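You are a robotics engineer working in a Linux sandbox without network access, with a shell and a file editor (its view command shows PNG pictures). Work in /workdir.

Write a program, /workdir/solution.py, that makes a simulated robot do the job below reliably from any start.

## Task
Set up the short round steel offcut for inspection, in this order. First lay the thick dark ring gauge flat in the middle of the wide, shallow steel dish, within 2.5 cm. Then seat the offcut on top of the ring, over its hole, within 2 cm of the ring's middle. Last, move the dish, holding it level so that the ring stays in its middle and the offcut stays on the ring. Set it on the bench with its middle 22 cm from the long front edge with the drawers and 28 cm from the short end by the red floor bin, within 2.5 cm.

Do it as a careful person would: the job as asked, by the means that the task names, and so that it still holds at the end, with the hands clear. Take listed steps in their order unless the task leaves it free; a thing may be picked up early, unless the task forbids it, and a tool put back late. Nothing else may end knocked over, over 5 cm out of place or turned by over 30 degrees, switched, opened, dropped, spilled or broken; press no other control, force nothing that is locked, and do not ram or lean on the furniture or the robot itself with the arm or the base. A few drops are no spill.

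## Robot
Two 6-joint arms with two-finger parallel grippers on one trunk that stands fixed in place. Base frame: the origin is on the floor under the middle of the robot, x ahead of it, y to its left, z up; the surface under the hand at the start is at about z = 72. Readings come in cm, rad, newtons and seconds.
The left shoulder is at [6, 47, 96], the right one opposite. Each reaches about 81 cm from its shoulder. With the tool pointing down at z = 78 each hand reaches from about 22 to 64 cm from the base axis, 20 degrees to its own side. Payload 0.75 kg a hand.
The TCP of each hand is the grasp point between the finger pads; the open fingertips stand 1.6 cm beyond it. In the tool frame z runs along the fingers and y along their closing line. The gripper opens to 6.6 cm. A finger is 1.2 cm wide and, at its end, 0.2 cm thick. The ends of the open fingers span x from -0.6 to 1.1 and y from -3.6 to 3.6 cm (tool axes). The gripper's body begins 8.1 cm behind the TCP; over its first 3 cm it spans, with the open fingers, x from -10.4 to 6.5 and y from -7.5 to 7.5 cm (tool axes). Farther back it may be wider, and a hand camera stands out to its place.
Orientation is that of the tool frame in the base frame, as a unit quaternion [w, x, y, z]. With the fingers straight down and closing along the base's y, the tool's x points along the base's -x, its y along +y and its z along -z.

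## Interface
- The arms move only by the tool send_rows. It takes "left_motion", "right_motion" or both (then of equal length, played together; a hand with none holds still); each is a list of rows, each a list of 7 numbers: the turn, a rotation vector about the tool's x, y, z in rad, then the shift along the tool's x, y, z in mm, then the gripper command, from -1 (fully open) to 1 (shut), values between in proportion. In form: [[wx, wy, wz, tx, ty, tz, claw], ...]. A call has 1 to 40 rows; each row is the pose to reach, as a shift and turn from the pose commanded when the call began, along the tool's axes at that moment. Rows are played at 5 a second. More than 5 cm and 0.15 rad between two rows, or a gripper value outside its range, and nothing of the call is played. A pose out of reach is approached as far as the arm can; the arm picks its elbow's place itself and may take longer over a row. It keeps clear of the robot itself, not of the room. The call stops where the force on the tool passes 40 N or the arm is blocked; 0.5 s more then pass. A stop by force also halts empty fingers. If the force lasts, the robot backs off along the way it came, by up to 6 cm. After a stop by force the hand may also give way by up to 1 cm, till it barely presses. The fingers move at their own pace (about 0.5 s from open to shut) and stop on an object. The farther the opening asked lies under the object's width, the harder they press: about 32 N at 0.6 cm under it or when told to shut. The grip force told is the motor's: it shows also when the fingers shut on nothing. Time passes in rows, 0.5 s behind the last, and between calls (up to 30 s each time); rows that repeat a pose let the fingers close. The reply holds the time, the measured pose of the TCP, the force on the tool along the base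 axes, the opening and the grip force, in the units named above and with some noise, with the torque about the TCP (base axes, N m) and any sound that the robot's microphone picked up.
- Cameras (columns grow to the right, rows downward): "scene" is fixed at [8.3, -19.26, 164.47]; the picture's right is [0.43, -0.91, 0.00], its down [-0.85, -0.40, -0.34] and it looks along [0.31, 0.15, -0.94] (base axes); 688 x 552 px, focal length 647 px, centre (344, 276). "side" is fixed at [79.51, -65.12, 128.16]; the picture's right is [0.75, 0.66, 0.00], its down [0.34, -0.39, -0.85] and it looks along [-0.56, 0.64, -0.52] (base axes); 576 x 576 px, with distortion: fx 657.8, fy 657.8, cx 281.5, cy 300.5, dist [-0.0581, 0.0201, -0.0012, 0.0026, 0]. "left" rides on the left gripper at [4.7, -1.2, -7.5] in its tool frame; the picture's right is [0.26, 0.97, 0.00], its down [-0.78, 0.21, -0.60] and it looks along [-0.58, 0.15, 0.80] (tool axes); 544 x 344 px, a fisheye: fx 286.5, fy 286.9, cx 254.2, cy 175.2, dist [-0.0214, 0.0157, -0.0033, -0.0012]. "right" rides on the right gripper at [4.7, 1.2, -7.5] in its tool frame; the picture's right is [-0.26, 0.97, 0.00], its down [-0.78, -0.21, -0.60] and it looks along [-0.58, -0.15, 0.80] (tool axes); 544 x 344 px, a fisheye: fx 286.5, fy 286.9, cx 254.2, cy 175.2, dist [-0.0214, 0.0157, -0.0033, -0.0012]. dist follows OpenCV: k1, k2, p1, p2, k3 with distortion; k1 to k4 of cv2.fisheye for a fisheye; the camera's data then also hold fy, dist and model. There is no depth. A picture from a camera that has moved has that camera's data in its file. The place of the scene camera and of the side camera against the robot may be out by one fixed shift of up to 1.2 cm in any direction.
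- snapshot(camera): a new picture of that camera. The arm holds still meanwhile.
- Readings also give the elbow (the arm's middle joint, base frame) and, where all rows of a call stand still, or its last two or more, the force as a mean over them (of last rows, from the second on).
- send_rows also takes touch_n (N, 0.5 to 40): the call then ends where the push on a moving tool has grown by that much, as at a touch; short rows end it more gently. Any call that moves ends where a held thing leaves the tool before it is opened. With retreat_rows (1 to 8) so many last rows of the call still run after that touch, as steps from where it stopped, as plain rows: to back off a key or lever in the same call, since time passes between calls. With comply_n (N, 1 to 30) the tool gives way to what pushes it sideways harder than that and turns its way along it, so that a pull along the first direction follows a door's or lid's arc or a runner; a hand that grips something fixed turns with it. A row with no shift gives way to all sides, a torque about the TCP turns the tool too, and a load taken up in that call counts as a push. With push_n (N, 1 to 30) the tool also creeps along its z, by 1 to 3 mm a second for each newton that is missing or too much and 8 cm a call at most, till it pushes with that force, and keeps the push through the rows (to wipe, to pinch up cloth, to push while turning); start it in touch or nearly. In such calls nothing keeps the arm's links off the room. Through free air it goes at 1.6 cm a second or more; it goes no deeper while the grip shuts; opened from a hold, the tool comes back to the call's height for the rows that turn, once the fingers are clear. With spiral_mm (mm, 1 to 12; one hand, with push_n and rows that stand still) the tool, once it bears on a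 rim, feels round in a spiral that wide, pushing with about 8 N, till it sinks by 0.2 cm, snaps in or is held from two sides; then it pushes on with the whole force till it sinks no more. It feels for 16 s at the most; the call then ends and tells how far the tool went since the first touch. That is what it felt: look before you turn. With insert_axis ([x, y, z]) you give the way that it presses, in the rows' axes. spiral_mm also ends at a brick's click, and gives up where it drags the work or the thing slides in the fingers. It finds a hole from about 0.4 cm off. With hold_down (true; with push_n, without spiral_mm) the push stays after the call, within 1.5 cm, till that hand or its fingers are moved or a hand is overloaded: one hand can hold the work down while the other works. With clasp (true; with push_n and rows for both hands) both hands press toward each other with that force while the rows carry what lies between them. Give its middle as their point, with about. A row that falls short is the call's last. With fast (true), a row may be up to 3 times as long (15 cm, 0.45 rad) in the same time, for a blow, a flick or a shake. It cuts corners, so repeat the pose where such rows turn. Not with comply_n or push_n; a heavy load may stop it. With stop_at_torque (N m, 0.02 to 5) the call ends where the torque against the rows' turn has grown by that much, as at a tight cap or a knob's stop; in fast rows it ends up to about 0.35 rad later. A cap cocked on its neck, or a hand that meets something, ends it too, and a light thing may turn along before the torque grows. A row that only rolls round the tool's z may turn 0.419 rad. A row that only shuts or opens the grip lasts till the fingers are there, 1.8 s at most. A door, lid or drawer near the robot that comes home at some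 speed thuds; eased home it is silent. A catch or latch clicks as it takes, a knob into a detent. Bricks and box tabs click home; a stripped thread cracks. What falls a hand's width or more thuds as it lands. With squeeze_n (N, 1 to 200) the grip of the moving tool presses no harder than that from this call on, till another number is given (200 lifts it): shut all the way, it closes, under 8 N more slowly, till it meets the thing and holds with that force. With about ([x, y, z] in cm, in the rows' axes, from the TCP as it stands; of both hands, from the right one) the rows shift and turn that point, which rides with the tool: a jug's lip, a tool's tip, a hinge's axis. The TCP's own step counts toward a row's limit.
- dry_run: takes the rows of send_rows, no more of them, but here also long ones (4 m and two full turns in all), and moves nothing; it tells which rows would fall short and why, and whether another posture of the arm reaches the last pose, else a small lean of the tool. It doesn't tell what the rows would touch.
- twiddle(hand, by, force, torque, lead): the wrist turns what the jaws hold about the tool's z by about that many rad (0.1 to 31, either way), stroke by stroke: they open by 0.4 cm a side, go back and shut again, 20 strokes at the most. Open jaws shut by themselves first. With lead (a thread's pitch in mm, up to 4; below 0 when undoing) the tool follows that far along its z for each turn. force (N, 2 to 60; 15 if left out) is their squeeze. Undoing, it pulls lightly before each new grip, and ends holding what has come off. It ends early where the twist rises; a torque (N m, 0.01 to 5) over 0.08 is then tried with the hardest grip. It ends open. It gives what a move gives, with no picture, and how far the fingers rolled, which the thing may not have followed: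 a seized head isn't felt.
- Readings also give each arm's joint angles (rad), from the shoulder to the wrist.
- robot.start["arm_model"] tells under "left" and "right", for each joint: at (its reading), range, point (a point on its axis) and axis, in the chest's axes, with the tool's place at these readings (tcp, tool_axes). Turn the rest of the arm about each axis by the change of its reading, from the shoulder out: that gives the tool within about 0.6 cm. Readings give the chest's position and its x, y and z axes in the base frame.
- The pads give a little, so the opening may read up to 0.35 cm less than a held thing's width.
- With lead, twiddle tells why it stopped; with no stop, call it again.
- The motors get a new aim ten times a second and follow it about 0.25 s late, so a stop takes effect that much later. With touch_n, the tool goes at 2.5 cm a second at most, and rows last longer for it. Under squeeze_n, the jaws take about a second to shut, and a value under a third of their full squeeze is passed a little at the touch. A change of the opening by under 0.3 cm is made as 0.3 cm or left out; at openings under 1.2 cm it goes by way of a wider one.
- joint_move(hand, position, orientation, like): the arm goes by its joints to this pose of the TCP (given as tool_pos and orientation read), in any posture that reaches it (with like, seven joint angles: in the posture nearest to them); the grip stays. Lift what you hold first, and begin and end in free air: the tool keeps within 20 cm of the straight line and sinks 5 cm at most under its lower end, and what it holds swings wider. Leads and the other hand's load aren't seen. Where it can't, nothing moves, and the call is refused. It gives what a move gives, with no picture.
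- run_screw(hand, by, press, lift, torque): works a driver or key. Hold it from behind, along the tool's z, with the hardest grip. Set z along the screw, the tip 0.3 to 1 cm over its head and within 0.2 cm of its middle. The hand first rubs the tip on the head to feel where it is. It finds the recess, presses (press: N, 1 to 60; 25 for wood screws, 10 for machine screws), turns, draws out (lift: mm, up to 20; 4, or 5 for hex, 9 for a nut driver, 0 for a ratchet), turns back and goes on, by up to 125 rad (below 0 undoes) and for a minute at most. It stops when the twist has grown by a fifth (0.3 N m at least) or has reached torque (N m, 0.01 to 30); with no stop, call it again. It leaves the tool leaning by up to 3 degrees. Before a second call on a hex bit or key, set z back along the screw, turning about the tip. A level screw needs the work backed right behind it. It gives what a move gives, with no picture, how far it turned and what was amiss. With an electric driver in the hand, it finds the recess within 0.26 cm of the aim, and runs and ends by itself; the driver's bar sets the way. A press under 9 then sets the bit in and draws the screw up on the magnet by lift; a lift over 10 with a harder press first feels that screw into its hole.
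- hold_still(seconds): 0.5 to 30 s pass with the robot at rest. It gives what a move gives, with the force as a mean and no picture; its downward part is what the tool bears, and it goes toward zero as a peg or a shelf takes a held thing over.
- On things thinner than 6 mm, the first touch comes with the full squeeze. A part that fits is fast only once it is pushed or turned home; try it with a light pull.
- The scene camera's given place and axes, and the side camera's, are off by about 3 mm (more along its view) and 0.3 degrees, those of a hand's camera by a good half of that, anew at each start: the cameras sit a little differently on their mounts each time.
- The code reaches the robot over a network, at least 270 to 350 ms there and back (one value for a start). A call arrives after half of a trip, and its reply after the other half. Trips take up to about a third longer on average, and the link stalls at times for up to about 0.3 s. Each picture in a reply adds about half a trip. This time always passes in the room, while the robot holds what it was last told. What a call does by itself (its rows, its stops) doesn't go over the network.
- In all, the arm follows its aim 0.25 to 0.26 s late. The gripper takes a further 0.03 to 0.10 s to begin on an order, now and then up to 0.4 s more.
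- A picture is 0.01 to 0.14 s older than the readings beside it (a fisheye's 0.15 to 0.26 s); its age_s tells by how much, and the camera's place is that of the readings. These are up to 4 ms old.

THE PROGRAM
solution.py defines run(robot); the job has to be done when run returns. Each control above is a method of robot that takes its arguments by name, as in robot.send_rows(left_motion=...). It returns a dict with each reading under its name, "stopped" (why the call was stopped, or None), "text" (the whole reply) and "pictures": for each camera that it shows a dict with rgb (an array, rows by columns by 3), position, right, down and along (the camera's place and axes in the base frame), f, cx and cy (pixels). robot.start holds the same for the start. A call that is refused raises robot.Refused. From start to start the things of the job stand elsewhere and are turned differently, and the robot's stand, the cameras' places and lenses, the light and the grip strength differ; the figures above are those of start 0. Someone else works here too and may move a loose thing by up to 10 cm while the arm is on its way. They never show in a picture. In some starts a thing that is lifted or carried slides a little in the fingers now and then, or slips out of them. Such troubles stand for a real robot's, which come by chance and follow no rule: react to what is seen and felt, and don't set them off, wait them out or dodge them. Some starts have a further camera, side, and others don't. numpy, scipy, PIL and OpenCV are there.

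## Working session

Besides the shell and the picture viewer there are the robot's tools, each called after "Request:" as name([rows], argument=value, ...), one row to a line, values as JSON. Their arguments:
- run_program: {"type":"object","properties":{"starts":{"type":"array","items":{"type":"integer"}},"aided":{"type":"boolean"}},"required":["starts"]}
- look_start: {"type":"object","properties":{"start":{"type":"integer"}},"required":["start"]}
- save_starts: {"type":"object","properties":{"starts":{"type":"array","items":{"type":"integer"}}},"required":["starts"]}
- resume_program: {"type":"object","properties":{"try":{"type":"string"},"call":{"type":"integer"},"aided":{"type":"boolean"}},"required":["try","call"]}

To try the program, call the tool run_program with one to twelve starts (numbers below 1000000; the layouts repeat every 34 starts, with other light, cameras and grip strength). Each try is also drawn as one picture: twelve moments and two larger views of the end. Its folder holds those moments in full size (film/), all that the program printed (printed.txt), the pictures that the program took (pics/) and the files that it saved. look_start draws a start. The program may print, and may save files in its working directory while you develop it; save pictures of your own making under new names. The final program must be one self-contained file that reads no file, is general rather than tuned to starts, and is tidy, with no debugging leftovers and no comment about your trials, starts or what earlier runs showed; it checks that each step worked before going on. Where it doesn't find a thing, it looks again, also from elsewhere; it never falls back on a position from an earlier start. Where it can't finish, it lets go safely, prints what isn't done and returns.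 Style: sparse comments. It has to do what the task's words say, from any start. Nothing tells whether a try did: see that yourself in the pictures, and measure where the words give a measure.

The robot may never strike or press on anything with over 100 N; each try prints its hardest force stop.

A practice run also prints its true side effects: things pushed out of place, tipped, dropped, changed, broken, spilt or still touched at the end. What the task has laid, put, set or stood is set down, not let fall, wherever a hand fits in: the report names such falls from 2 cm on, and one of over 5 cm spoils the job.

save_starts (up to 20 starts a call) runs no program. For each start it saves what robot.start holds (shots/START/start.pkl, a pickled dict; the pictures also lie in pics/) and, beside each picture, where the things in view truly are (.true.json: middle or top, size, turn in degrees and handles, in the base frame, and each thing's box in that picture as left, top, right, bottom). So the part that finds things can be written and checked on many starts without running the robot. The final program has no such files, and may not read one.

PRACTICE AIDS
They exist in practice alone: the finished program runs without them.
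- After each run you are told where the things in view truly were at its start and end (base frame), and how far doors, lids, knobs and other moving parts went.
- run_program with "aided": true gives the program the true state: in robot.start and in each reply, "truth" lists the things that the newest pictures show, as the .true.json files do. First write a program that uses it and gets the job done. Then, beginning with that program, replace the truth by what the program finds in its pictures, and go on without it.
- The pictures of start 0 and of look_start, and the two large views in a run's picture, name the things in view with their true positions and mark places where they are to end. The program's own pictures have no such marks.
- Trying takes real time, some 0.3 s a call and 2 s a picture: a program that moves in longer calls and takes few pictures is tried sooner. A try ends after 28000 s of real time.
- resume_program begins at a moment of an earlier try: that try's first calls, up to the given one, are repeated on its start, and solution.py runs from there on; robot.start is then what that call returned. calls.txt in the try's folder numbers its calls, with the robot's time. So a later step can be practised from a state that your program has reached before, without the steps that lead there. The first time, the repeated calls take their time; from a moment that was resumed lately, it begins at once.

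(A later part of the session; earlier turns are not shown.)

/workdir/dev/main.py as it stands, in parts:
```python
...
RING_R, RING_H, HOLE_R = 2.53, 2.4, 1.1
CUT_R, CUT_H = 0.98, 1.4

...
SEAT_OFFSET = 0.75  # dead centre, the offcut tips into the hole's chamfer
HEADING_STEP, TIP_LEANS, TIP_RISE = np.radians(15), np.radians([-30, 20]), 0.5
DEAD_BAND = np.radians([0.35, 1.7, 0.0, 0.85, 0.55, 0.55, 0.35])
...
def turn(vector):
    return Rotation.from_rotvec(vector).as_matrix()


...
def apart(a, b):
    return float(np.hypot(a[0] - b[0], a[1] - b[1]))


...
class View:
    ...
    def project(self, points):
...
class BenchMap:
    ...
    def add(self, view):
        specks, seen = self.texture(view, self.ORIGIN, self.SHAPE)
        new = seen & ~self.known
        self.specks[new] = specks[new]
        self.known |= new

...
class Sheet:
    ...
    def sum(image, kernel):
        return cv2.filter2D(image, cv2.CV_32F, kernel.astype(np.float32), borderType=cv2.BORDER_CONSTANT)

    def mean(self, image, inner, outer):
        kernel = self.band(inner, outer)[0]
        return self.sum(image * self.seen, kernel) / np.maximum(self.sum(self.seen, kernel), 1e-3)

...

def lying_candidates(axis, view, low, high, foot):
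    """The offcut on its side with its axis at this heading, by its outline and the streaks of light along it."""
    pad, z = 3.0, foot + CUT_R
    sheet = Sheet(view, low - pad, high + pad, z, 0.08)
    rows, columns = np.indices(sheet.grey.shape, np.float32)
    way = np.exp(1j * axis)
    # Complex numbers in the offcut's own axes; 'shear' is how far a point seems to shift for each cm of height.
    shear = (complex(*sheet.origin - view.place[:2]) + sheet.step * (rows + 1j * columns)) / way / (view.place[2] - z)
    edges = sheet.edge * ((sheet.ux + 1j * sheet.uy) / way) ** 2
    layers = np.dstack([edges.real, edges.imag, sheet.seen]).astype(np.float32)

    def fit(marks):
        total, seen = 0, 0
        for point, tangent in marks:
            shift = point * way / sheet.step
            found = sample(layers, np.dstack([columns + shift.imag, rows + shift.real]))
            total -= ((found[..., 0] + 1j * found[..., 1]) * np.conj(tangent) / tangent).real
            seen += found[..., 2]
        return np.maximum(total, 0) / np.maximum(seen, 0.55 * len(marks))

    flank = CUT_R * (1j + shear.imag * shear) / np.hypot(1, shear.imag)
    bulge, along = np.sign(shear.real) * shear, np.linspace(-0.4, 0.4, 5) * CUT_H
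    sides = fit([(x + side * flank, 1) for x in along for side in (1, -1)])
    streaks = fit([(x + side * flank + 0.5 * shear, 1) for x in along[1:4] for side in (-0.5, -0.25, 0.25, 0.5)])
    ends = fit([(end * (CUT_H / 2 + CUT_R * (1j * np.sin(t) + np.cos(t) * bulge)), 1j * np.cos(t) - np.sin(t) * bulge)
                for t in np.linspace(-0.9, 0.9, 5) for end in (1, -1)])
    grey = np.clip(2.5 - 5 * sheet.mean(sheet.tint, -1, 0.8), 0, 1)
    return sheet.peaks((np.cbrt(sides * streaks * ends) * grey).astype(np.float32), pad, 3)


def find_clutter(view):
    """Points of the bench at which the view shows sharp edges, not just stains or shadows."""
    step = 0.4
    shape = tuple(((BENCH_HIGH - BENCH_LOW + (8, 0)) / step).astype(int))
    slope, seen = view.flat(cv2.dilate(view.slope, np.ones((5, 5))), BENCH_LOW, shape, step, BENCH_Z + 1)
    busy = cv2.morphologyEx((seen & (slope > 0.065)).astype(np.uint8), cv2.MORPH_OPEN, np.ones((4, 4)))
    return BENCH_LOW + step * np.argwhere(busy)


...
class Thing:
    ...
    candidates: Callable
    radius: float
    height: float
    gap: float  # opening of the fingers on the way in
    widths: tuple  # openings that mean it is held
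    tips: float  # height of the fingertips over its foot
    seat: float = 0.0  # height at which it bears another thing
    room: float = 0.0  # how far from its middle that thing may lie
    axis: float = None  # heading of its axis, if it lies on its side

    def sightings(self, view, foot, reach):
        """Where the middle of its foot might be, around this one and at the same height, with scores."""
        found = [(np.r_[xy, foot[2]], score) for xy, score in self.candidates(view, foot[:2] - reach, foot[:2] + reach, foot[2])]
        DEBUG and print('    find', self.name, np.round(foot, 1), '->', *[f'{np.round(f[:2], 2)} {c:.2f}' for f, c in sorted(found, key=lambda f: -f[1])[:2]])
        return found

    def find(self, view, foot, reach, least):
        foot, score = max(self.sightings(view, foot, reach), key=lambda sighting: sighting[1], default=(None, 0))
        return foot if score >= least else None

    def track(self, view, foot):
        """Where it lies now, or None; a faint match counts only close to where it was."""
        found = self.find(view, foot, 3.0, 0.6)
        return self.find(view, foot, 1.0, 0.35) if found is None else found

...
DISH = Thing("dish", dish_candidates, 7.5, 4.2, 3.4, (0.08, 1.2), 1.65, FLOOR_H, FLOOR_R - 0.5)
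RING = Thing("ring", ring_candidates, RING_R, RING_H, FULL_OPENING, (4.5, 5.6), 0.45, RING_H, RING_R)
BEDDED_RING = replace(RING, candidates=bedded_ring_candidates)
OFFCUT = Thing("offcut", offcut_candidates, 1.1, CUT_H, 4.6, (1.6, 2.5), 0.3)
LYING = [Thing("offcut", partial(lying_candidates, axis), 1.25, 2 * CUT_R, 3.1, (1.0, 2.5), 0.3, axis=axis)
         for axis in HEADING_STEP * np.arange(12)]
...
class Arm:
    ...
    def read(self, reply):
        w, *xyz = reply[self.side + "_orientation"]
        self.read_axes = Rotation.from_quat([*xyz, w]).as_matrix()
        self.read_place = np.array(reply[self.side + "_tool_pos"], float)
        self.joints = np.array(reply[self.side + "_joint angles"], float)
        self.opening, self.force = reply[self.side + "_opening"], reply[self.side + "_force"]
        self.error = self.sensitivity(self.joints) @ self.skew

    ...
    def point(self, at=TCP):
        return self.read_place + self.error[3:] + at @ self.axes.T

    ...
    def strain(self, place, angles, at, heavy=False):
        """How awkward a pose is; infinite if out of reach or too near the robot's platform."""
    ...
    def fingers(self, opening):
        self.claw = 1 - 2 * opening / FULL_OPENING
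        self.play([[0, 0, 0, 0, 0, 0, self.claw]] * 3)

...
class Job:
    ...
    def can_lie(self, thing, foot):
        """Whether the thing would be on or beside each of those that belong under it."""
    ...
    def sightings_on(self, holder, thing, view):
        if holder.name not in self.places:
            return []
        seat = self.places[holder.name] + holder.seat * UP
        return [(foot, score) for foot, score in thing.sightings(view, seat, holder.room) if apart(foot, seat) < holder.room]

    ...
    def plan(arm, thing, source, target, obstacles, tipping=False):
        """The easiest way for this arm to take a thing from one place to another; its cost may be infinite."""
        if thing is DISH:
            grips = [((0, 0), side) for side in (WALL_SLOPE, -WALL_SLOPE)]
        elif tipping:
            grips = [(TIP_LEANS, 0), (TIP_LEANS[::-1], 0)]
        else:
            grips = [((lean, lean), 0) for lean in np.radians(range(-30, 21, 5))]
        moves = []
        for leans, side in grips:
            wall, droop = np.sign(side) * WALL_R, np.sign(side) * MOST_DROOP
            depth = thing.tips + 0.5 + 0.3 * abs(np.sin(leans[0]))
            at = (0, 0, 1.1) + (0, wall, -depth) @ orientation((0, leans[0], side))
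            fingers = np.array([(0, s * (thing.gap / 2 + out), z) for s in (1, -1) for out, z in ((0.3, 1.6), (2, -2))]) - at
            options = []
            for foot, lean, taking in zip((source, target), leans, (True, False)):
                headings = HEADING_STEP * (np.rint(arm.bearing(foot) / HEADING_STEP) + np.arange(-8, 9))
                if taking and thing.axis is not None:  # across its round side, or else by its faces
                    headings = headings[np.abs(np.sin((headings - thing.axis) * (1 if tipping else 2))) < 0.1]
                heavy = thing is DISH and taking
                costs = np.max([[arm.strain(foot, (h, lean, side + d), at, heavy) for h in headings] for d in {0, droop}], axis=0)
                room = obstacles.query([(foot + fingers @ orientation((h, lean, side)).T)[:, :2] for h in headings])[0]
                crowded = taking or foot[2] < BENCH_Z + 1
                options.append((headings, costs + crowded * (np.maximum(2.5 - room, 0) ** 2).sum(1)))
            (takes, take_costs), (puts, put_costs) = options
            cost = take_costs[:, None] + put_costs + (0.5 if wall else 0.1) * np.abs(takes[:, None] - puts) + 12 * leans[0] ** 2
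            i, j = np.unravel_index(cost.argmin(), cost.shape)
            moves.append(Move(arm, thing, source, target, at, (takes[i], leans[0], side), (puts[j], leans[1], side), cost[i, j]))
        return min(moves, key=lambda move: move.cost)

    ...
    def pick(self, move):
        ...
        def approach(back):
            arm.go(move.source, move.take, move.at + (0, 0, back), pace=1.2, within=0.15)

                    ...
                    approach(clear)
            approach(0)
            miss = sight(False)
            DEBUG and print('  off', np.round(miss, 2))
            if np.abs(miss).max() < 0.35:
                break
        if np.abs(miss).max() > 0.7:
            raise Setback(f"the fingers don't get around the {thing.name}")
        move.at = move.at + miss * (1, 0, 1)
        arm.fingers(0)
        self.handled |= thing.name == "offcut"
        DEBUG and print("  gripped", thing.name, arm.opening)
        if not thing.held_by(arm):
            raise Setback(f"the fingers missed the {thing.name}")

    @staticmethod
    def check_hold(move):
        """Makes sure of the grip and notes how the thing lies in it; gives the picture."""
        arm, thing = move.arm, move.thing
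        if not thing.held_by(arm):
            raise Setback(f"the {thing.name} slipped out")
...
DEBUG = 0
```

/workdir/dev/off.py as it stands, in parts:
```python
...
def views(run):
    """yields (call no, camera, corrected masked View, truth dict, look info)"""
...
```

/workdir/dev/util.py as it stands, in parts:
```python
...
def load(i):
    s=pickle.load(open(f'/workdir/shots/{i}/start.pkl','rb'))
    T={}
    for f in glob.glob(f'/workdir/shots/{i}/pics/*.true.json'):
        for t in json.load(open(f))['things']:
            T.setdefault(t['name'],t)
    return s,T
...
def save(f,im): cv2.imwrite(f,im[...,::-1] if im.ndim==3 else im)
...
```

```bash
cd /workdir/dev; cat > slips.py <<'EOF'
import glob,off,numpy as np,main as M,re,pickle
from multiprocessing import Pool
from scipy.spatial.transform import Rotation
def one(d):
    run=d.split('/')[-1]
    try: L=off.log(run)
    except Exception: return []
    offs=[]; last=None
    for l in open(d+'/dbg.txt'):
        if l.startswith('  off ['): last=[float(x) for x in l.split('[')[1].split(']')[0].split()]
        if l.startswith('  gripped ring'): offs.append(last)
    rows=[]; T=None; err={}; cur=None; prev={}
    for name,kw,o in L:
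        if name=='look': err[kw['side']]=kw['error']
        if not o: continue
        for t in o.get('truth',[]):
            if t['name'].endswith('gauge'): T=t
        if name!='send_rows': continue
        s=[k for k in kw if k.endswith('_motion')][0].split('_')[0]; claw=kw[s+'_motion'][-1][-1]
        if claw==1 and prev.get(s)!=1 and 4.5<o[s+'_opening']<5.6 and T and s in err:
            w,*v=o[s+'_orientation']; R=M.turn(err[s][:3])@Rotation.from_quat([*v,w]).as_matrix()
            cur=dict(run=run,op=o[s+'_opening'],F=o[s+'_grip_force'],rel=round((np.degrees(np.arctan2(R[1,1],R[0,1]))-T['yaw'])%180),off=offs[len(rows)] if len(rows)<len(offs) else None,lean=round(np.degrees(np.arcsin(-R[2,0]))),out='ok',ops=[]); rows.append(cur)
        elif cur and claw==1:
            cur['ops'].append(o[s+'_opening'])
            if o['stopped'] and 'left the tool' in o['stopped']: cur['out']='SLIP'; cur=None
        elif claw!=1: cur=None
        prev[s]=claw
    return rows
ds=[d for d in sorted(glob.glob('/workdir/runs/0*_start*')) if int(d.split('/')[-1][:3])>=13]
with Pool(2) as p: R=sum(p.map(one,ds),[])
pickle.dump(R,open('/tmp/slips.pkl','wb'))
for r in sorted(R,key=lambda r:r['rel']%30): print(r['run'],r['rel']%30,r['rel'],r['op'],round(r['F']),r['off'],r['lean'],r['out'],r['ops'][:1],r['ops'][-2:])
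EOF
python3 slips.py
```

```text
013_start0 0 150 5.24 32 [-0.19, -0.06, -0.0] 20 SLIP [5.24] [5.24, 0.0]
016_start6 0 30 5.18 33 [0.05, 0.04, -0.15] 0 ok [5.15] [5.08, 5.08]
017_start16 0 90 5.03 26 [-0.1, -0.04, -0.08] -10 ok [5.03] [5.03, 5.03]
017_start27 0 30 5.23 34 [0.06, -0.01, -0.09] 5 ok [5.21] [5.21, 5.21]
018_start33 0 120 5.12 26 [-0.03, 0.05, 0.03] 20 ok [5.1] [5.1, 5.08]
024_start46 0 30 5.24 30 [0.03, 0.01, -0.03] 0 ok [5.24] [5.24, 5.24]
025_start46 0 30 5.24 30 [0.27, -0.01, 0.12] 0 SLIP [0.0] [0.0]
015_start0 1 91 5.02 32 [0.06, 0.17, -0.17] 0 ok [5.02] [5.02, 5.02]
016_start5 1 1 5.28 22 [0.11, -0.19, 0.05] 0 ok [5.28] [5.28, 5.28]
017_start16 1 91 5.01 25 [0.03, -0.09, -0.01] -10 ok [5.01] [5.01, 5.01]
018_start24 1 91 5.0 33 [-0.1, -0.03, 0.01] 10 ok [5.0] [5.0, 5.0]
022_start40 1 31 5.24 32 [0.24, 0.13, -0.01] 0 ok [5.24] [5.24, 5.24]
015_start0 2 152 5.21 32 [-0.26, 0.24, -0.12] 19 ok [5.21] [5.21, 5.21]
015_start5 2 2 5.23 22 [-0.0, -0.05, -0.11] 0 ok [5.23] [5.23, 5.23]
017_start12 2 32 5.24 33 [-0.03, -0.05, 0.04] 0 ok [5.24] [5.24, 5.24]
018_start25 2 62 5.15 23 [0.08, 0.08, 0.13] 0 ok [5.15] [5.09, 5.09]
013_start0 4 154 5.18 32 [-0.0, -0.0, -0.02] 20 ok [5.16] [5.16, 5.16]
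015_start3 4 124 5.02 34 [-0.1, -0.09, -0.07] 10 ok [5.02] [5.02, 5.02]
015_start4 4 34 5.24 33 [-0.12, -0.19, -0.19] 0 SLIP [5.24] [5.24, 0.0]
017_start15 4 64 5.2 25 [0.26, -0.16, -0.02] 1 ok [5.2] [5.2, 5.19]
017_start27 4 154 5.09 33 [-0.23, -0.0, -0.17] 10 ok [5.09] [5.04, 5.04]
018_start31 5 95 5.07 33 [-0.04, 0.12, -0.2] 5 ok [5.06] [5.06, 5.04]
022_start31 5 95 5.09 33 [-0.05, 0.15, -0.04] 5 ok [5.09] [5.09, 5.07]
022_start45 5 95 5.08 30 [0.12, -0.09, 0.04] 5 ok [5.06] [5.06, 5.06]
022_start65 5 95 5.12 23 [0.05, 0.1, -0.08] 5 ok [5.1] [5.1, 5.08]
013_start0 6 96 5.1 32 [0.0, -0.02, -0.03] 0 ok [5.1] [5.02, 5.02]
013_start13 6 6 5.24 33 [0.14, 0.01, 0.05] 20 ok [5.24] [5.1, 5.1]
017_start11 6 96 5.03 33 [0.05, -0.1, -0.12] 5 ok [5.03] [5.03, 5.03]
016_start10 7 7 5.17 24 [-0.27, 0.04, -0.18] 0 SLIP [5.17] [5.17, 0.0]
024_start59 7 67 5.24 33 [0.3, 0.26, 0.06] 0 ok [5.24] [5.21, 5.21]
016_start9 8 8 5.22 25 [0.04, 0.06, -0.09] 20 ok [5.22] [5.21, 5.2]
025_start56 8 8 5.12 33 [-0.12, 0.1, -0.25] 20 ok [5.12] [5.12, 5.12]
017_start17 9 159 5.03 28 [0.09, -0.08, 0.01] 10 ok [5.03] [5.03, 5.03]
017_start19 9 9 5.14 33 [0.18, 0.22, 0.13] 15 SLIP [0.0] [0.0]
017_start20 9 99 5.12 24 [-0.14, 0.09, -0.08] 0 ok [5.12] [5.06, 5.06]
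022_start35 9 39 5.26 34 [0.17, -0.12, 0.04] 0 ok [5.26] [5.26, 5.26]
025_start63 9 9 5.2 30 [0.15, 0.15, -0.02] 15 ok [5.18] [5.18, 5.18]
017_start18 10 40 5.22 32 [-0.14, -0.11, -0.15] -1 SLIP [0.0] [0.0]
018_start30 10 160 5.04 26 [-0.1, 0.03, 0.04] 0 ok [5.04] [5.04, 5.04]
025_start41 10 160 5.02 33 [-0.01, 0.05, 0.03] 0 ok [5.02] [5.02, 5.02]
016_start8 11 11 5.09 33 [-0.03, 0.14, -0.03] 20 ok [5.09] [5.0, 5.0]
018_start32 11 161 5.02 33 [0.06, 0.1, 0.01] 10 ok [5.02] [5.02, 5.02]
022_start1 11 41 5.18 33 [-0.04, -0.01, -0.12] -1 ok [5.18] [5.18, 5.18]
022_start52 11 41 5.24 29 [0.09, -0.02, 0.12] -1 ok [5.24] [5.24, 5.24]
017_start19 12 12 5.08 33 [-0.04, 0.04, -0.01] 15 ok [5.08] [5.08, 5.08]
017_start21 12 72 5.23 34 [-0.19, -0.3, 0.27] -1 ok [5.26] [5.18, 5.18]
017_start22 12 12 5.14 33 [0.04, 0.01, 0.02] 10 ok [5.14] [5.14, 5.14]
018_start28 12 72 5.26 33 [0.02, 0.09, -0.09] 5 ok [5.26] [5.26, 5.26]
017_start23 13 103 5.2 33 [-0.14, 0.07, -0.04] 0 ok [5.17] [5.17, 5.15]
025_start41 13 133 5.13 33 [0.06, -0.01, -0.02] 0 SLIP [5.1] [5.1, 0.0]
024_start41 14 134 5.16 33 [0.06, 0.08, -0.02] 0 ok [5.13] [5.05, 5.05]
025_start66 14 164 5.02 33 [0.03, -0.15, -0.11] 10 ok [5.02] [5.01, 5.01]
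017_start18 15 45 5.17 32 [0.11, 0.08, 0.03] 0 ok [5.15] [5.01, 5.01]
024_start54 15 105 5.26 23 [0.14, 0.07, 0.02] 0 ok [5.26] [5.26, 5.26]
018_start26 19 49 5.07 26 [0.05, 0.05, 0.07] 0 ok [5.07] [5.07, 5.07]
013_start14 21 21 5.03 33 [0.12, 0.13, -0.07] 0 ok [5.03] [5.03, 5.03]
018_start29 21 51 5.03 33 [-0.12, 0.08, -0.02] 15 ok [5.03] [5.03, 5.03]
016_start10 22 22 5.07 23 [-0.18, -0.17, -0.05] 0 ok [5.07] [5.03, 5.03]
015_start4 23 23 5.1 33 [0.18, 0.03, 0.02] 0 ok [5.1] [5.1, 5.1]
022_start61 24 24 5.1 34 [-0.12, -0.08, -0.06] 4 ok [5.1] [5.1, 5.1]
016_start4 26 26 5.18 32 [0.14, 0.02, -0.04] 15 ok [5.18] [5.07, 5.07]
018_start1 26 86 5.05 33 [-0.04, 0.01, -0.07] 0 ok [5.05] [5.02, 5.02]
017_start16 28 88 5.04 25 [-0.15, -0.02, -0.15] -10 ok [5.04] [5.03, 5.03]
022_start61 28 148 5.25 33 [0.01, 0.01, -0.06] 10 SLIP [0.0] [0.0]
025_start46 28 28 5.18 30 [-0.08, 0.12, 0.1] 0 ok [5.17] [5.15, 5.15]
018_start16 29 89 5.03 25 [-0.07, 0.29, -0.18] -10 ok [5.03] [5.03, 5.03]
018_start2 29 59 5.08 33 [0.04, 0.27, -0.22] 0 ok [5.07] [5.07, 5.07]
022_start39 29 179 5.26 33 [0.05, -0.03, -0.05] 0 ok [5.26] [5.26, 5.26]
022_start39 29 179 5.26 33 [0.0, 0.1, 0.09] 0 ok [5.26] [5.26, 5.26]
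022_start50 29 89 5.0 33 [0.05, 0.04, 0.08] -10 ok [5.0] [5.0, 5.0]
022_start61 29 149 5.25 33 [0.02, 0.0, -0.12] 10 ok [5.25] [5.07, 5.07]
```

```bash
cd /workdir/dev; cat > dgrip.py <<'EOF'
import glob,off,numpy as np,main as M,re,pickle
from multiprocessing import Pool
from scipy.spatial.transform import Rotation
def one(d):
    run=d.split('/')[-1]
    try: L=off.log(run)
    except Exception: return []
    G=[]; last=None; cur=None
    for l in open(d+'/dbg.txt'):
        if l.startswith('  off ['): last=[float(x) for x in l.split('[')[1].split(']')[0].split()]
        if l.startswith('  gripped dish'): cur=dict(off=last,dr=[],out='ok'); G.append(cur)
        if l.startswith('    droop') and cur: w=l.replace('[',' ').replace(']',' ').split(); cur['dr'].append(abs(int(float(w[1]))))
        if 'shifted' in l and cur: cur['out']='SHIFT'
        if l.startswith(' survey'): cur=None
    rows=[]; T=None; err={}; cur=None; prev={}
    for name,kw,o in L:
        if name=='look': err[kw['side']]=kw['error']
        if not o: continue
        for t in o.get('truth',[]):
            if t['name'].endswith('dish'): T=t
        if name!='send_rows': continue
        s=[k for k in kw if k.endswith('_motion')][0].split('_')[0]; claw=kw[s+'_motion'][-1][-1]
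        if claw==1 and prev.get(s)!=1 and 0.1<o[s+'_opening']<1.2 and T and s in err and len(rows)<len(G):
            w,*v=o[s+'_orientation']; R=M.turn(err[s][:3])@Rotation.from_quat([*v,w]).as_matrix()
            out=-R[:2,1]*np.sign(R[:2,2]@R[:2,1])
            cur=dict(run=run,op=o[s+'_opening'],F=o[s+'_grip_force'],rel=round((np.degrees(np.arctan2(out[1],out[0]))-T['yaw'])%360,1),ops=[],**G[len(rows)]); rows.append(cur)
        elif cur and claw==1: cur['ops'].append(o[s+'_opening'])
        elif claw!=1: cur=None
        prev[s]=claw
    return rows
import sys
ds=[d for d in sorted(glob.glob('/workdir/runs/0*_start*')) if int(d.split('/')[-1][:3]) in(15,16,17,18,22) or int(d.split('/')[-1][:3])>25]
with Pool(2) as p: R=sum(p.map(one,ds),[])
pickle.dump(R,open('/tmp/dgrip.pkl','wb'))
best=max(range(8,49),key=lambda n:abs(sum((r['op']-np.mean([q['op'] for q in R]))*np.exp(1j*np.radians(r['rel'])*n) for r in R))); P=360/best; print('facets',best)
for r in sorted(R,key=lambda r:r['rel']%P): print(r['run'][:3]+'_'+r['run'][9:],round(r['rel']%P),r['op'],round(r['F']),r['off'][2],r['out'],max(r['ops'],default=0),*r['dr'])
EOF
python3 dgrip.py
```

```text
facets 14
015_4 3 0.39 32 -0.03 ok 0.42 3 3
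017_21 5 0.36 33 -0.05 ok 0.41 6 6 6 5 5 6 6 6
015_4 5 0.36 32 0.08 ok 0.39 3 4
018_30 6 0.38 26 0.11 SHIFT 0.46 5 5 5 5 4 6 10 16
016_4 6 0.34 33 0.01 ok 0.36 2 2 2
018_24 6 0.34 33 -0.03 ok 0.37 5 5 5 5 5 5 5 5
018_32 6 0.34 34 -0.08 ok 0.39 4 5 5 5
022_45 7 0.36 30 -0.12 SHIFT 0.38 6 6 4 3 3 2
015_3 8 0.33 33 0.04 ok 0.32 1 1 1 1
017_11 8 0.33 33 -0.02 ok 0.41 6 6 7 7 7 7
017_23 10 0.29 33 0.05 ok 0.31 6 6 8 7 6 7 7
018_33 10 0.29 25 -0.05 ok 0.36 6 8 8 8 8 7
017_15 10 0.29 26 -0.01 ok 0.36 8 8 9 9 9 8
015_4 10 0.28 33 -0.14 ok 0.34 3
018_2 11 0.25 33 -0.04 SHIFT 0.39 8 9 10 14
017_18 11 0.25 33 0.05 SHIFT 0.44 10 10 11 15 14 14 18
022_50 11 0.27 33 0.12 SHIFT 0.35 6 10 7 11
022_39 11 0.25 34 0.13 ok 0.43 5 6 7 14 15 14 14 14
022_52 12 0.28 28 -0.09 ok 0.37 9 7 8 8 8 8 8 7
017_16 12 0.27 25 0.05 ok 0.39 10 10 10 10
018_25 12 0.26 23 -0.34 ok 0.42 8 10 10 10
018_16 12 0.27 26 -0.04 SHIFT 0.43 10 10 11 17
017_16 12 0.27 25 -0.01 SHIFT 0.46 11 12 20
018_31 12 0.24 33 0.05 ok 0.37 10 10 10 10 10 10 10
016_8 12 0.25 33 -0.17 ok 0.36 10 10 11 11
017_23 12 0.26 33 -0.07 ok 0.36 5 8 9 9 9
018_16 12 0.27 25 0.04 ok 0.39 10 10 11 10
015_4 12 0.28 32 -0.33 ok 0.39 4 7 6
017_20 12 0.25 24 -0.06 ok 0.42 10 10 10 10 10 10 14 14 14
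017_16 13 0.25 25 -0.03 SHIFT 0.48 9 9 19
016_8 13 0.23 32 -0.05 ok 0.38 5 9 9 10 10
018_29 13 0.25 33 0.07 ok 0.38 11 12 10 11 11 12
018_2 13 0.24 33 -0.16 ok 0.39 6 10 10 10 10
022_65 13 0.26 23 -0.02 ok 0.39 9 10 11 11 10 11 11
017_12 13 0.25 33 0.01 ok 0.36 8 7 8 8 8 8 8
022_50 13 0.3 33 -0.05 ok 0.43 7 8 8 12 9 8 13 13 13
017_17 13 0.26 28 -0.04 ok 0.37 9 10 10 10 10
022_35 14 0.24 33 -0.0 ok 0.41 9 15 15 16 16 16 16
018_31 14 0.26 33 -0.02 SHIFT 0.54 9 14 11
016_5 14 0.26 22 0.05 ok 0.43 10 14 13 13 12 13 13
022_31 14 0.26 33 -0.09 ok 0.38 8 7 12 12 12 12 12 12
018_26 14 0.26 26 0.07 ok 0.42 11 11 11 11 11 10
015_4 14 0.25 33 0.03 ok 0.31 3 4
016_4 14 0.25 33 0.02 ok 0.34 5 10 10 10 10 10 10 11
017_22 14 0.25 33 -0.18 ok 0.33 5 6 6 6
015_4 14 0.25 33 -0.08 ok 0.28
017_22 14 0.25 33 -0.12 ok 0.36 8 8 8 8 8 8
022_1 14 0.25 33 0.05 ok 0.37 10 8 8 8 8 9
016_6 14 0.25 33 -0.07 ok 0.36 9 9 10 10 9 10 10 10
018_1 15 0.25 33 0.03 SHIFT 0.43 8 18
015_3 15 0.25 33 0.0 ok 0.26 3 3 3 3
015_5 15 0.26 22 0.08 SHIFT 0.55 8 11 12 13 16 16 16 5
015_4 16 0.31 33 -0.16 ok 0.31 4
022_40 17 0.38 32 0.07 ok 0.46 8 8 8 8 8 8 8
015_0 17 0.32 31 -0.09 ok 0.27 2 2 3 3 3 3
016_10 18 0.34 23 0.02 ok 0.41 8 8 8 9 8 9
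016_9 19 0.36 25 0.04 ok 0.28 3 3 3 3 3 3 3
022_61 20 0.36 33 0.08 ok 0.36 2 2 2 5 4 5
018_25 21 0.38 23 -0.06 ok 0.29 3 3 3 3 3 3 4 4
017_19 22 0.4 33 -0.0 ok 0.34 2 1 2 2 2 2
022_61 22 0.36 33 -0.02 SHIFT 0.51 7 7 14
017_15 22 0.44 26 -0.02 ok 0.45 6 6 6 7
016_10 23 0.41 23 -0.02 SHIFT 0.44 5 9 10 18
017_27 24 0.38 33 0.05 ok 0.38 2 3 3 3 3
015_4 25 0.39 33 -0.13 ok 0.42 3 4
015_4 25 0.42 33 -0.04 ok 0.36 2 2 2 2 2
018_28 26 0.38 33 0.02 ok 0.42 4 4 5 5 4 5
```

```bash
cd /workdir/dev; python3 - <<'EOF'
s=open('main.py').read()
def rep(a,b):
    global s
    assert s.count(a)==1,(s.count(a),a)
    s=s.replace(a,b)
rep("""                if taking and thing.axis is not None:  # across its round side, or else by its faces
                    headings = headings[np.abs(np.sin((headings - thing.axis) * (1 if tipping else 2))) < 0.1]
""","""                if taking and tipping:  # across its round side
                    headings = headings[np.abs(np.sin(headings - thing.axis)) < 0.1]
""")
rep("1.25, 2 * CUT_R, 3.1, (1.0, 2.5), 0.3, axis=axis)","1.25, 2 * LYING_R, 3.6, (1.0, 2.7), 0.3, axis=axis)")
rep("CUT_R, CUT_H = 0.98, 1.4","CUT_R, CUT_H, LYING_R = 0.98, 1.4, 1.08")
a=s.index("def lying_candidates"); b=s.index("def find_clutter")
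s=s[:a]+s[a:b].replace("CUT_R","LYING_R")+s[b:]
rep("""    axis: float = None""","""    snug: float = np.inf  # widest opening of a grip that can be trusted
    faint: float = 0.35  # least score that confirms it where it was seen before
    axis: float = None""")
rep("self.find(view, foot, 1.0, 0.35)","self.find(view, foot, 1.0, self.faint)")
rep("0.45, RING_H, RING_R)","0.45, RING_H, RING_R, snug=5.13)")
rep("(1.6, 2.5), 0.3)","(1.6, 2.5), 0.3, faint=0.22)")
rep("""        move.at = move.at + miss * (1, 0, 1)
        arm.fingers(0)
""","""        move.at = move.at + miss * (1, 0, 1)
        arm.fingers(0)
        if arm.opening > thing.snug:
            turned = [np.add(move.take, (swing, 0, 0)) for swing in (REGRIP_TURN, -REGRIP_TURN)]
            take = min(turned, key=lambda angles: arm.strain(move.source, angles, move.at))
            if np.isfinite(arm.strain(move.source, take, move.at)):
                DEBUG and print("  regrip", arm.opening)
                move.source, move.take = np.r_[arm.point(move.at)[:2], move.source[2]], take
                arm.fingers(thing.gap)
                approach(0)
                arm.fingers(0)
""")
rep("HEADING_STEP, TIP_LEANS, TIP_RISE = np.radians(15), np.radians([-30, 20]), 0.5","HEADING_STEP, REGRIP_TURN = np.radians([15, 18])\nTIP_LEANS, TIP_RISE = np.radians([-30, 20]), 0.6")
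open('main.py','w').write(s)
EOF
cat > lydata.py <<'EOF'
import sys,off,numpy as np,main as M,pickle,re,os
out=pickle.load(open('/tmp/ly.pkl','rb')) if os.path.exists('/tmp/ly.pkl') else {}
for run in sys.argv[1:]:
    T={}; shift=None
    for n,cam,v,t,info in off.views(run):
        T.update(t)
        if len([k for k in T if k in('gauge','dish','offcut')])<3: continue
        g=np.array(T['gauge']['centre'])
        if cam=='scene' and abs(g[2]-74.6)<0.1:
            r=M.BEDDED_RING.find(v,np.r_[g[:2],73.45],3,0.4)
            if r is not None: shift=r[:2]-g[:2]
        o=T['offcut']; c=np.array(o['centre'])
        if cam=='scene' or shift is None or not 85<o['tilt']<95 or min(abs(c[2]-73.1),abs(c[2]-74.5))>0.15 or 1<info['opening']<2.7 or info['opening']<0.8: continue
        foot=np.r_[c[:2]+shift,72 if c[2]<74 else 73.45]; px=v.project(foot+M.UP)
        if not(15<px[0]<530 and 15<px[1]<330) or M.apart(v.place,foot)/(v.place[2]-foot[2])>1.3: continue
        d=np.array(T['dish']['centre'])
        out[run,n]=(v,foot,(o['yaw']+90)%180,np.r_[d[:2]+shift,72],np.r_[g[:2]+shift,73.45])
pickle.dump(out,open('/tmp/ly.pkl','wb')); print(len(out))
EOF
rm -f /tmp/ly.pkl; python3 lydata.py 024_start59 025_start41 025_start46 018_start31
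cat > lyeval.py <<'EOF'
import pickle,numpy as np,main as M,cv2,sys
from multiprocessing import Pool
from PIL import Image
D=pickle.load(open('/tmp/ly.pkl','rb'))
def one(key):
    v,foot,axis,dish,ring=D[key]
    job=M.Job.__new__(M.Job); job.places={'dish':dish,'ring':ring}
    R=[]
    for kind in M.LYING:
        for f,c in kind.sightings(v,np.r_[foot[:2],72],13)+job.sightings_on(M.DISH,kind,v):
            if job.can_lie(kind,f) and M.apart(f,ring)>2.6: R.append((c,round(np.degrees(kind.axis)),f))
    R.sort(key=lambda r:-r[0])
    true=[r for r in R if M.apart(r[2],foot)<1.2 and r[2][2]==foot[2]][:1]; false=[r for r in R if not(M.apart(r[2],foot)<1.2 and r[2][2]==foot[2])][:1]
    txt=f"{key[0][4:]}:{key[1]} z{foot[2]:.0f} d{np.linalg.norm(v.place-foot):.0f} t{M.apart(v.place,foot)/(v.place[2]-foot[2]):.1f} "+' '.join(f'{c:.2f} da{(a-axis+90)%180-90:.0f} {np.round(f[:2]-foot[:2],1)}' for c,a,f in true)+' | '+' '.join(f'{c:.2f} z{f[2]:.0f} r{M.apart(f,dish):.1f} o{M.apart(f,foot):.1f}' for c,a,f in false)
    def crop(p,label):
        px=v.project(p+M.UP); h=2.5*v.lens['f']/np.linalg.norm(p-v.place); g=np.linspace(-h,h,120)
        im=cv2.remap(v.rgb,(px[0]+g[None]+0*g[:,None]).astype('f4'),(px[1]+g[:,None]+0*g[None]).astype('f4'),cv2.INTER_CUBIC).clip(0,255).astype('u1'); cv2.putText(im,label,(2,11),0,0.4,(255,255,0),1); return im
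    return txt,np.vstack([crop(foot,f'{key[0][9:]}:{key[1]} '+(f'{true[0][0]:.2f}' if true else '-')),crop(false[0][2],f'{false[0][0]:.2f}') if false else np.zeros((120,120,3),'u1')])
with Pool(2) as p: out=p.map(one,list(D))
for t,_ in out: print(t)
ims=[i for _,i in out]
while len(ims)%12: ims.append(0*ims[0])
Image.fromarray(np.vstack([np.hstack(ims[i:i+12]) for i in range(0,len(ims),12)])).save('/tmp/ly.png')
EOF
time python3 lyeval.py
```

```text
54
start59:68 z73 d16 t0.3 0.68 da10 [ 0.1 -0.2] | 0.56 z73 r3.7 o2.7
start59:73 z73 d25 t0.2 0.68 da-5 [ 0.1 -0.1] | 0.40 z72 r7.7 o11.2
start59:76 z73 d20 t0.2 0.72 da-5 [0.2 0. ] | 0.56 z72 r7.9 o8.6
start59:79 z73 d13 t0.3 0.55 da-5 [ 0.2 -0. ] | 0.44 z73 r3.1 o1.3
start59:81 z73 d11 t0.4 0.48 da10 [0.9 0. ] | 0.51 z73 r5.6 o2.4
start59:97 z72 d17 t0.2 0.83 da0 [0.3 0.2] | 0.35 z72 r32.8 o9.5
start59:102 z72 d25 t0.2 0.78 da0 [0.3 0.2] | 0.43 z72 r26.5 o1.8
start59:105 z72 d20 t0.7 0.67 da0 [0.4 0.3] | 0.35 z72 r24.0 o1.2
start59:108 z72 d13 t0.8 0.60 da0 [0.5 0.3] | 0.40 z72 r23.4 o1.9
start59:111 z72 d11 t1.0 0.52 da15 [-0.9 -0.4] | 0.61 z72 r24.3 o1.3
start41:81 z73 d16 t0.3 0.77 da-6 [0.1 0.1] | 0.58 z72 r7.7 o8.2
start41:86 z73 d24 t0.2 0.68 da-6 [-0.1  0.1] | 0.47 z73 r5.3 o4.5
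start41:89 z73 d20 t0.2 0.75 da-6 [-0.  -0.1] | 0.48 z73 r3.4 o1.4
start41:92 z73 d13 t0.3 0.64 da-6 [-0.1  0.4] | 0.50 z73 r3.6 o2.1
start41:95 z73 d16 t0.2 0.82 da-6 [0. 0.] | 0.49 z72 r7.0 o6.1
start41:100 z73 d24 t0.1 0.74 da-6 [-0.   0.1] | 0.49 z73 r4.8 o4.9
start41:103 z73 d20 t0.2 0.73 da-6 [ 0.1 -0. ] | 0.45 z73 r3.3 o2.0
start41:106 z73 d13 t0.3 0.56 da-6 [ 0.2 -0. ] | 0.49 z73 r3.3 o1.5
start41:108 z73 d11 t0.4 0.54 da-6 [0.1 0.8] | 0.56 z73 r5.4 o4.6
start41:122 z72 d17 t0.3 0.84 da-3 [0.  0.1] | 0.52 z72 r29.4 o14.2
start41:128 z72 d26 t0.2 0.79 da-3 [0.  0.1] | 0.47 z72 r29.5 o14.3
start41:130 z72 d20 t0.7 0.70 da-3 [0.1 0.1] | 0.57 z72 r29.2 o14.0
start41:133 z72 d13 t0.9 0.62 da-3 [0.4 0.1] | 0.46 z72 r26.3 o10.6
start41:136 z72 d11 t1.0 0.50 da-3 [0.5 0.2] | 0.48 z72 r15.2 o1.9
start46:71 z73 d16 t0.3 0.70 da14 [-0.3  0.1] | 0.52 z73 r4.4 o3.4
start46:76 z73 d25 t0.2 0.77 da-1 [0.1 0. ] | 0.39 z72 r7.6 o10.7
start46:79 z73 d20 t0.3 0.54 da-1 [0.1 0.1] | 0.47 z72 r7.4 o9.0
start46:81 z73 d13 t0.4 0.60 da-1 [ 0.3 -0. ] | 0.54 z72 r7.8 o6.8
start46:83 z73 d11 t0.5 0.54 da-1 [0.2 0.1] | 0.54 z73 r5.4 o2.1
start46:97 z72 d17 t0.3 0.83 da0 [0.1 0.2] | 0.38 z72 r32.3 o12.1
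start46:102 z72 d26 t0.2 0.84 da0 [-0.   0.1] | 0.50 z73 r4.6 o26.0
start46:105 z72 d20 t0.6 0.70 da0 [0.1 0.2] | 0.70 z72 r23.0 o13.6
start46:108 z72 d13 t0.9 0.62 da0 [0.2 0.3] | 0.40 z72 r28.9 o1.8
start46:111 z72 d10 t1.0 0.48 da0 [0.3 0.4] | 0.50 z72 r29.0 o1.8
start31:105 z73 d23 t1.3 0.52 da7 [0.1 0.6] | 0.57 z72 r7.6 o2.6
start31:110 z73 d25 t0.2 0.78 da7 [-0.   0.1] | 0.49 z73 r3.6 o1.4
start31:111 z73 d25 t0.2 0.77 da7 [-0.   0.1] | 0.46 z73 r3.8 o1.2
start31:113 z73 d32 t0.9 0.62 da7 [-0.  -0.1] | 0.52 z72 r10.2 o8.5
start31:117 z73 d28 t0.5  | 0.50 z72 r7.9 o12.6
start31:121 z73 d29 t0.6  | 0.56 z72 r7.8 o3.5
start31:145 z73 d25 t0.3 0.43 da7 [-0.   0.2] | 0.34 z72 r7.3 o9.8
start31:147 z73 d33 t0.9 0.51 da-8 [-0. -0.] | 0.59 z72 r8.8 o10.2
start31:151 z73 d28 t0.5  | 0.51 z72 r7.7 o12.5
start31:155 z73 d29 t0.6  | 0.46 z73 r4.9 o5.2
start31:186 z73 d26 t0.9 0.62 da7 [0.1 0.4] | 0.66 z72 r6.8 o1.8
start31:189 z73 d20 t1.2 0.58 da-8 [0.2 0.7] | 0.58 z72 r7.8 o2.8
start31:218 z73 d24 t1.2 0.44 da3 [0.2 0.9] | 0.51 z72 r8.0 o3.1
start31:226 z73 d25 t0.5 0.65 da3 [-0.1  0.1] | 0.41 z72 r8.0 o3.7
start31:247 z73 d35 t1.1 0.50 da-12 [0.4 0.3] | 0.57 z72 r7.2 o2.2
start31:249 z73 d31 t1.1 0.38 da63 [-0.2 -0.6] | 0.53 z72 r8.2 o10.2
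start31:253 z73 d28 t0.6 0.68 da3 [-0.1  0.2] | 0.48 z73 r4.4 o6.9
start31:255 z73 d23 t0.5 0.70 da3 [-0. -0.] | 0.54 z73 r5.6 o2.7
start31:257 z73 d34 t1.0 0.45 da18 [ 0.1 -0.3] | 0.62 z72 r8.5 o7.3
start31:259 z73 d30 t0.8 0.56 da3 [ 0.  -0.3] | 0.49 z73 r5.1 o2.2
real	1m8.055s
user	1m49.661s
sys	0m22.188s
```

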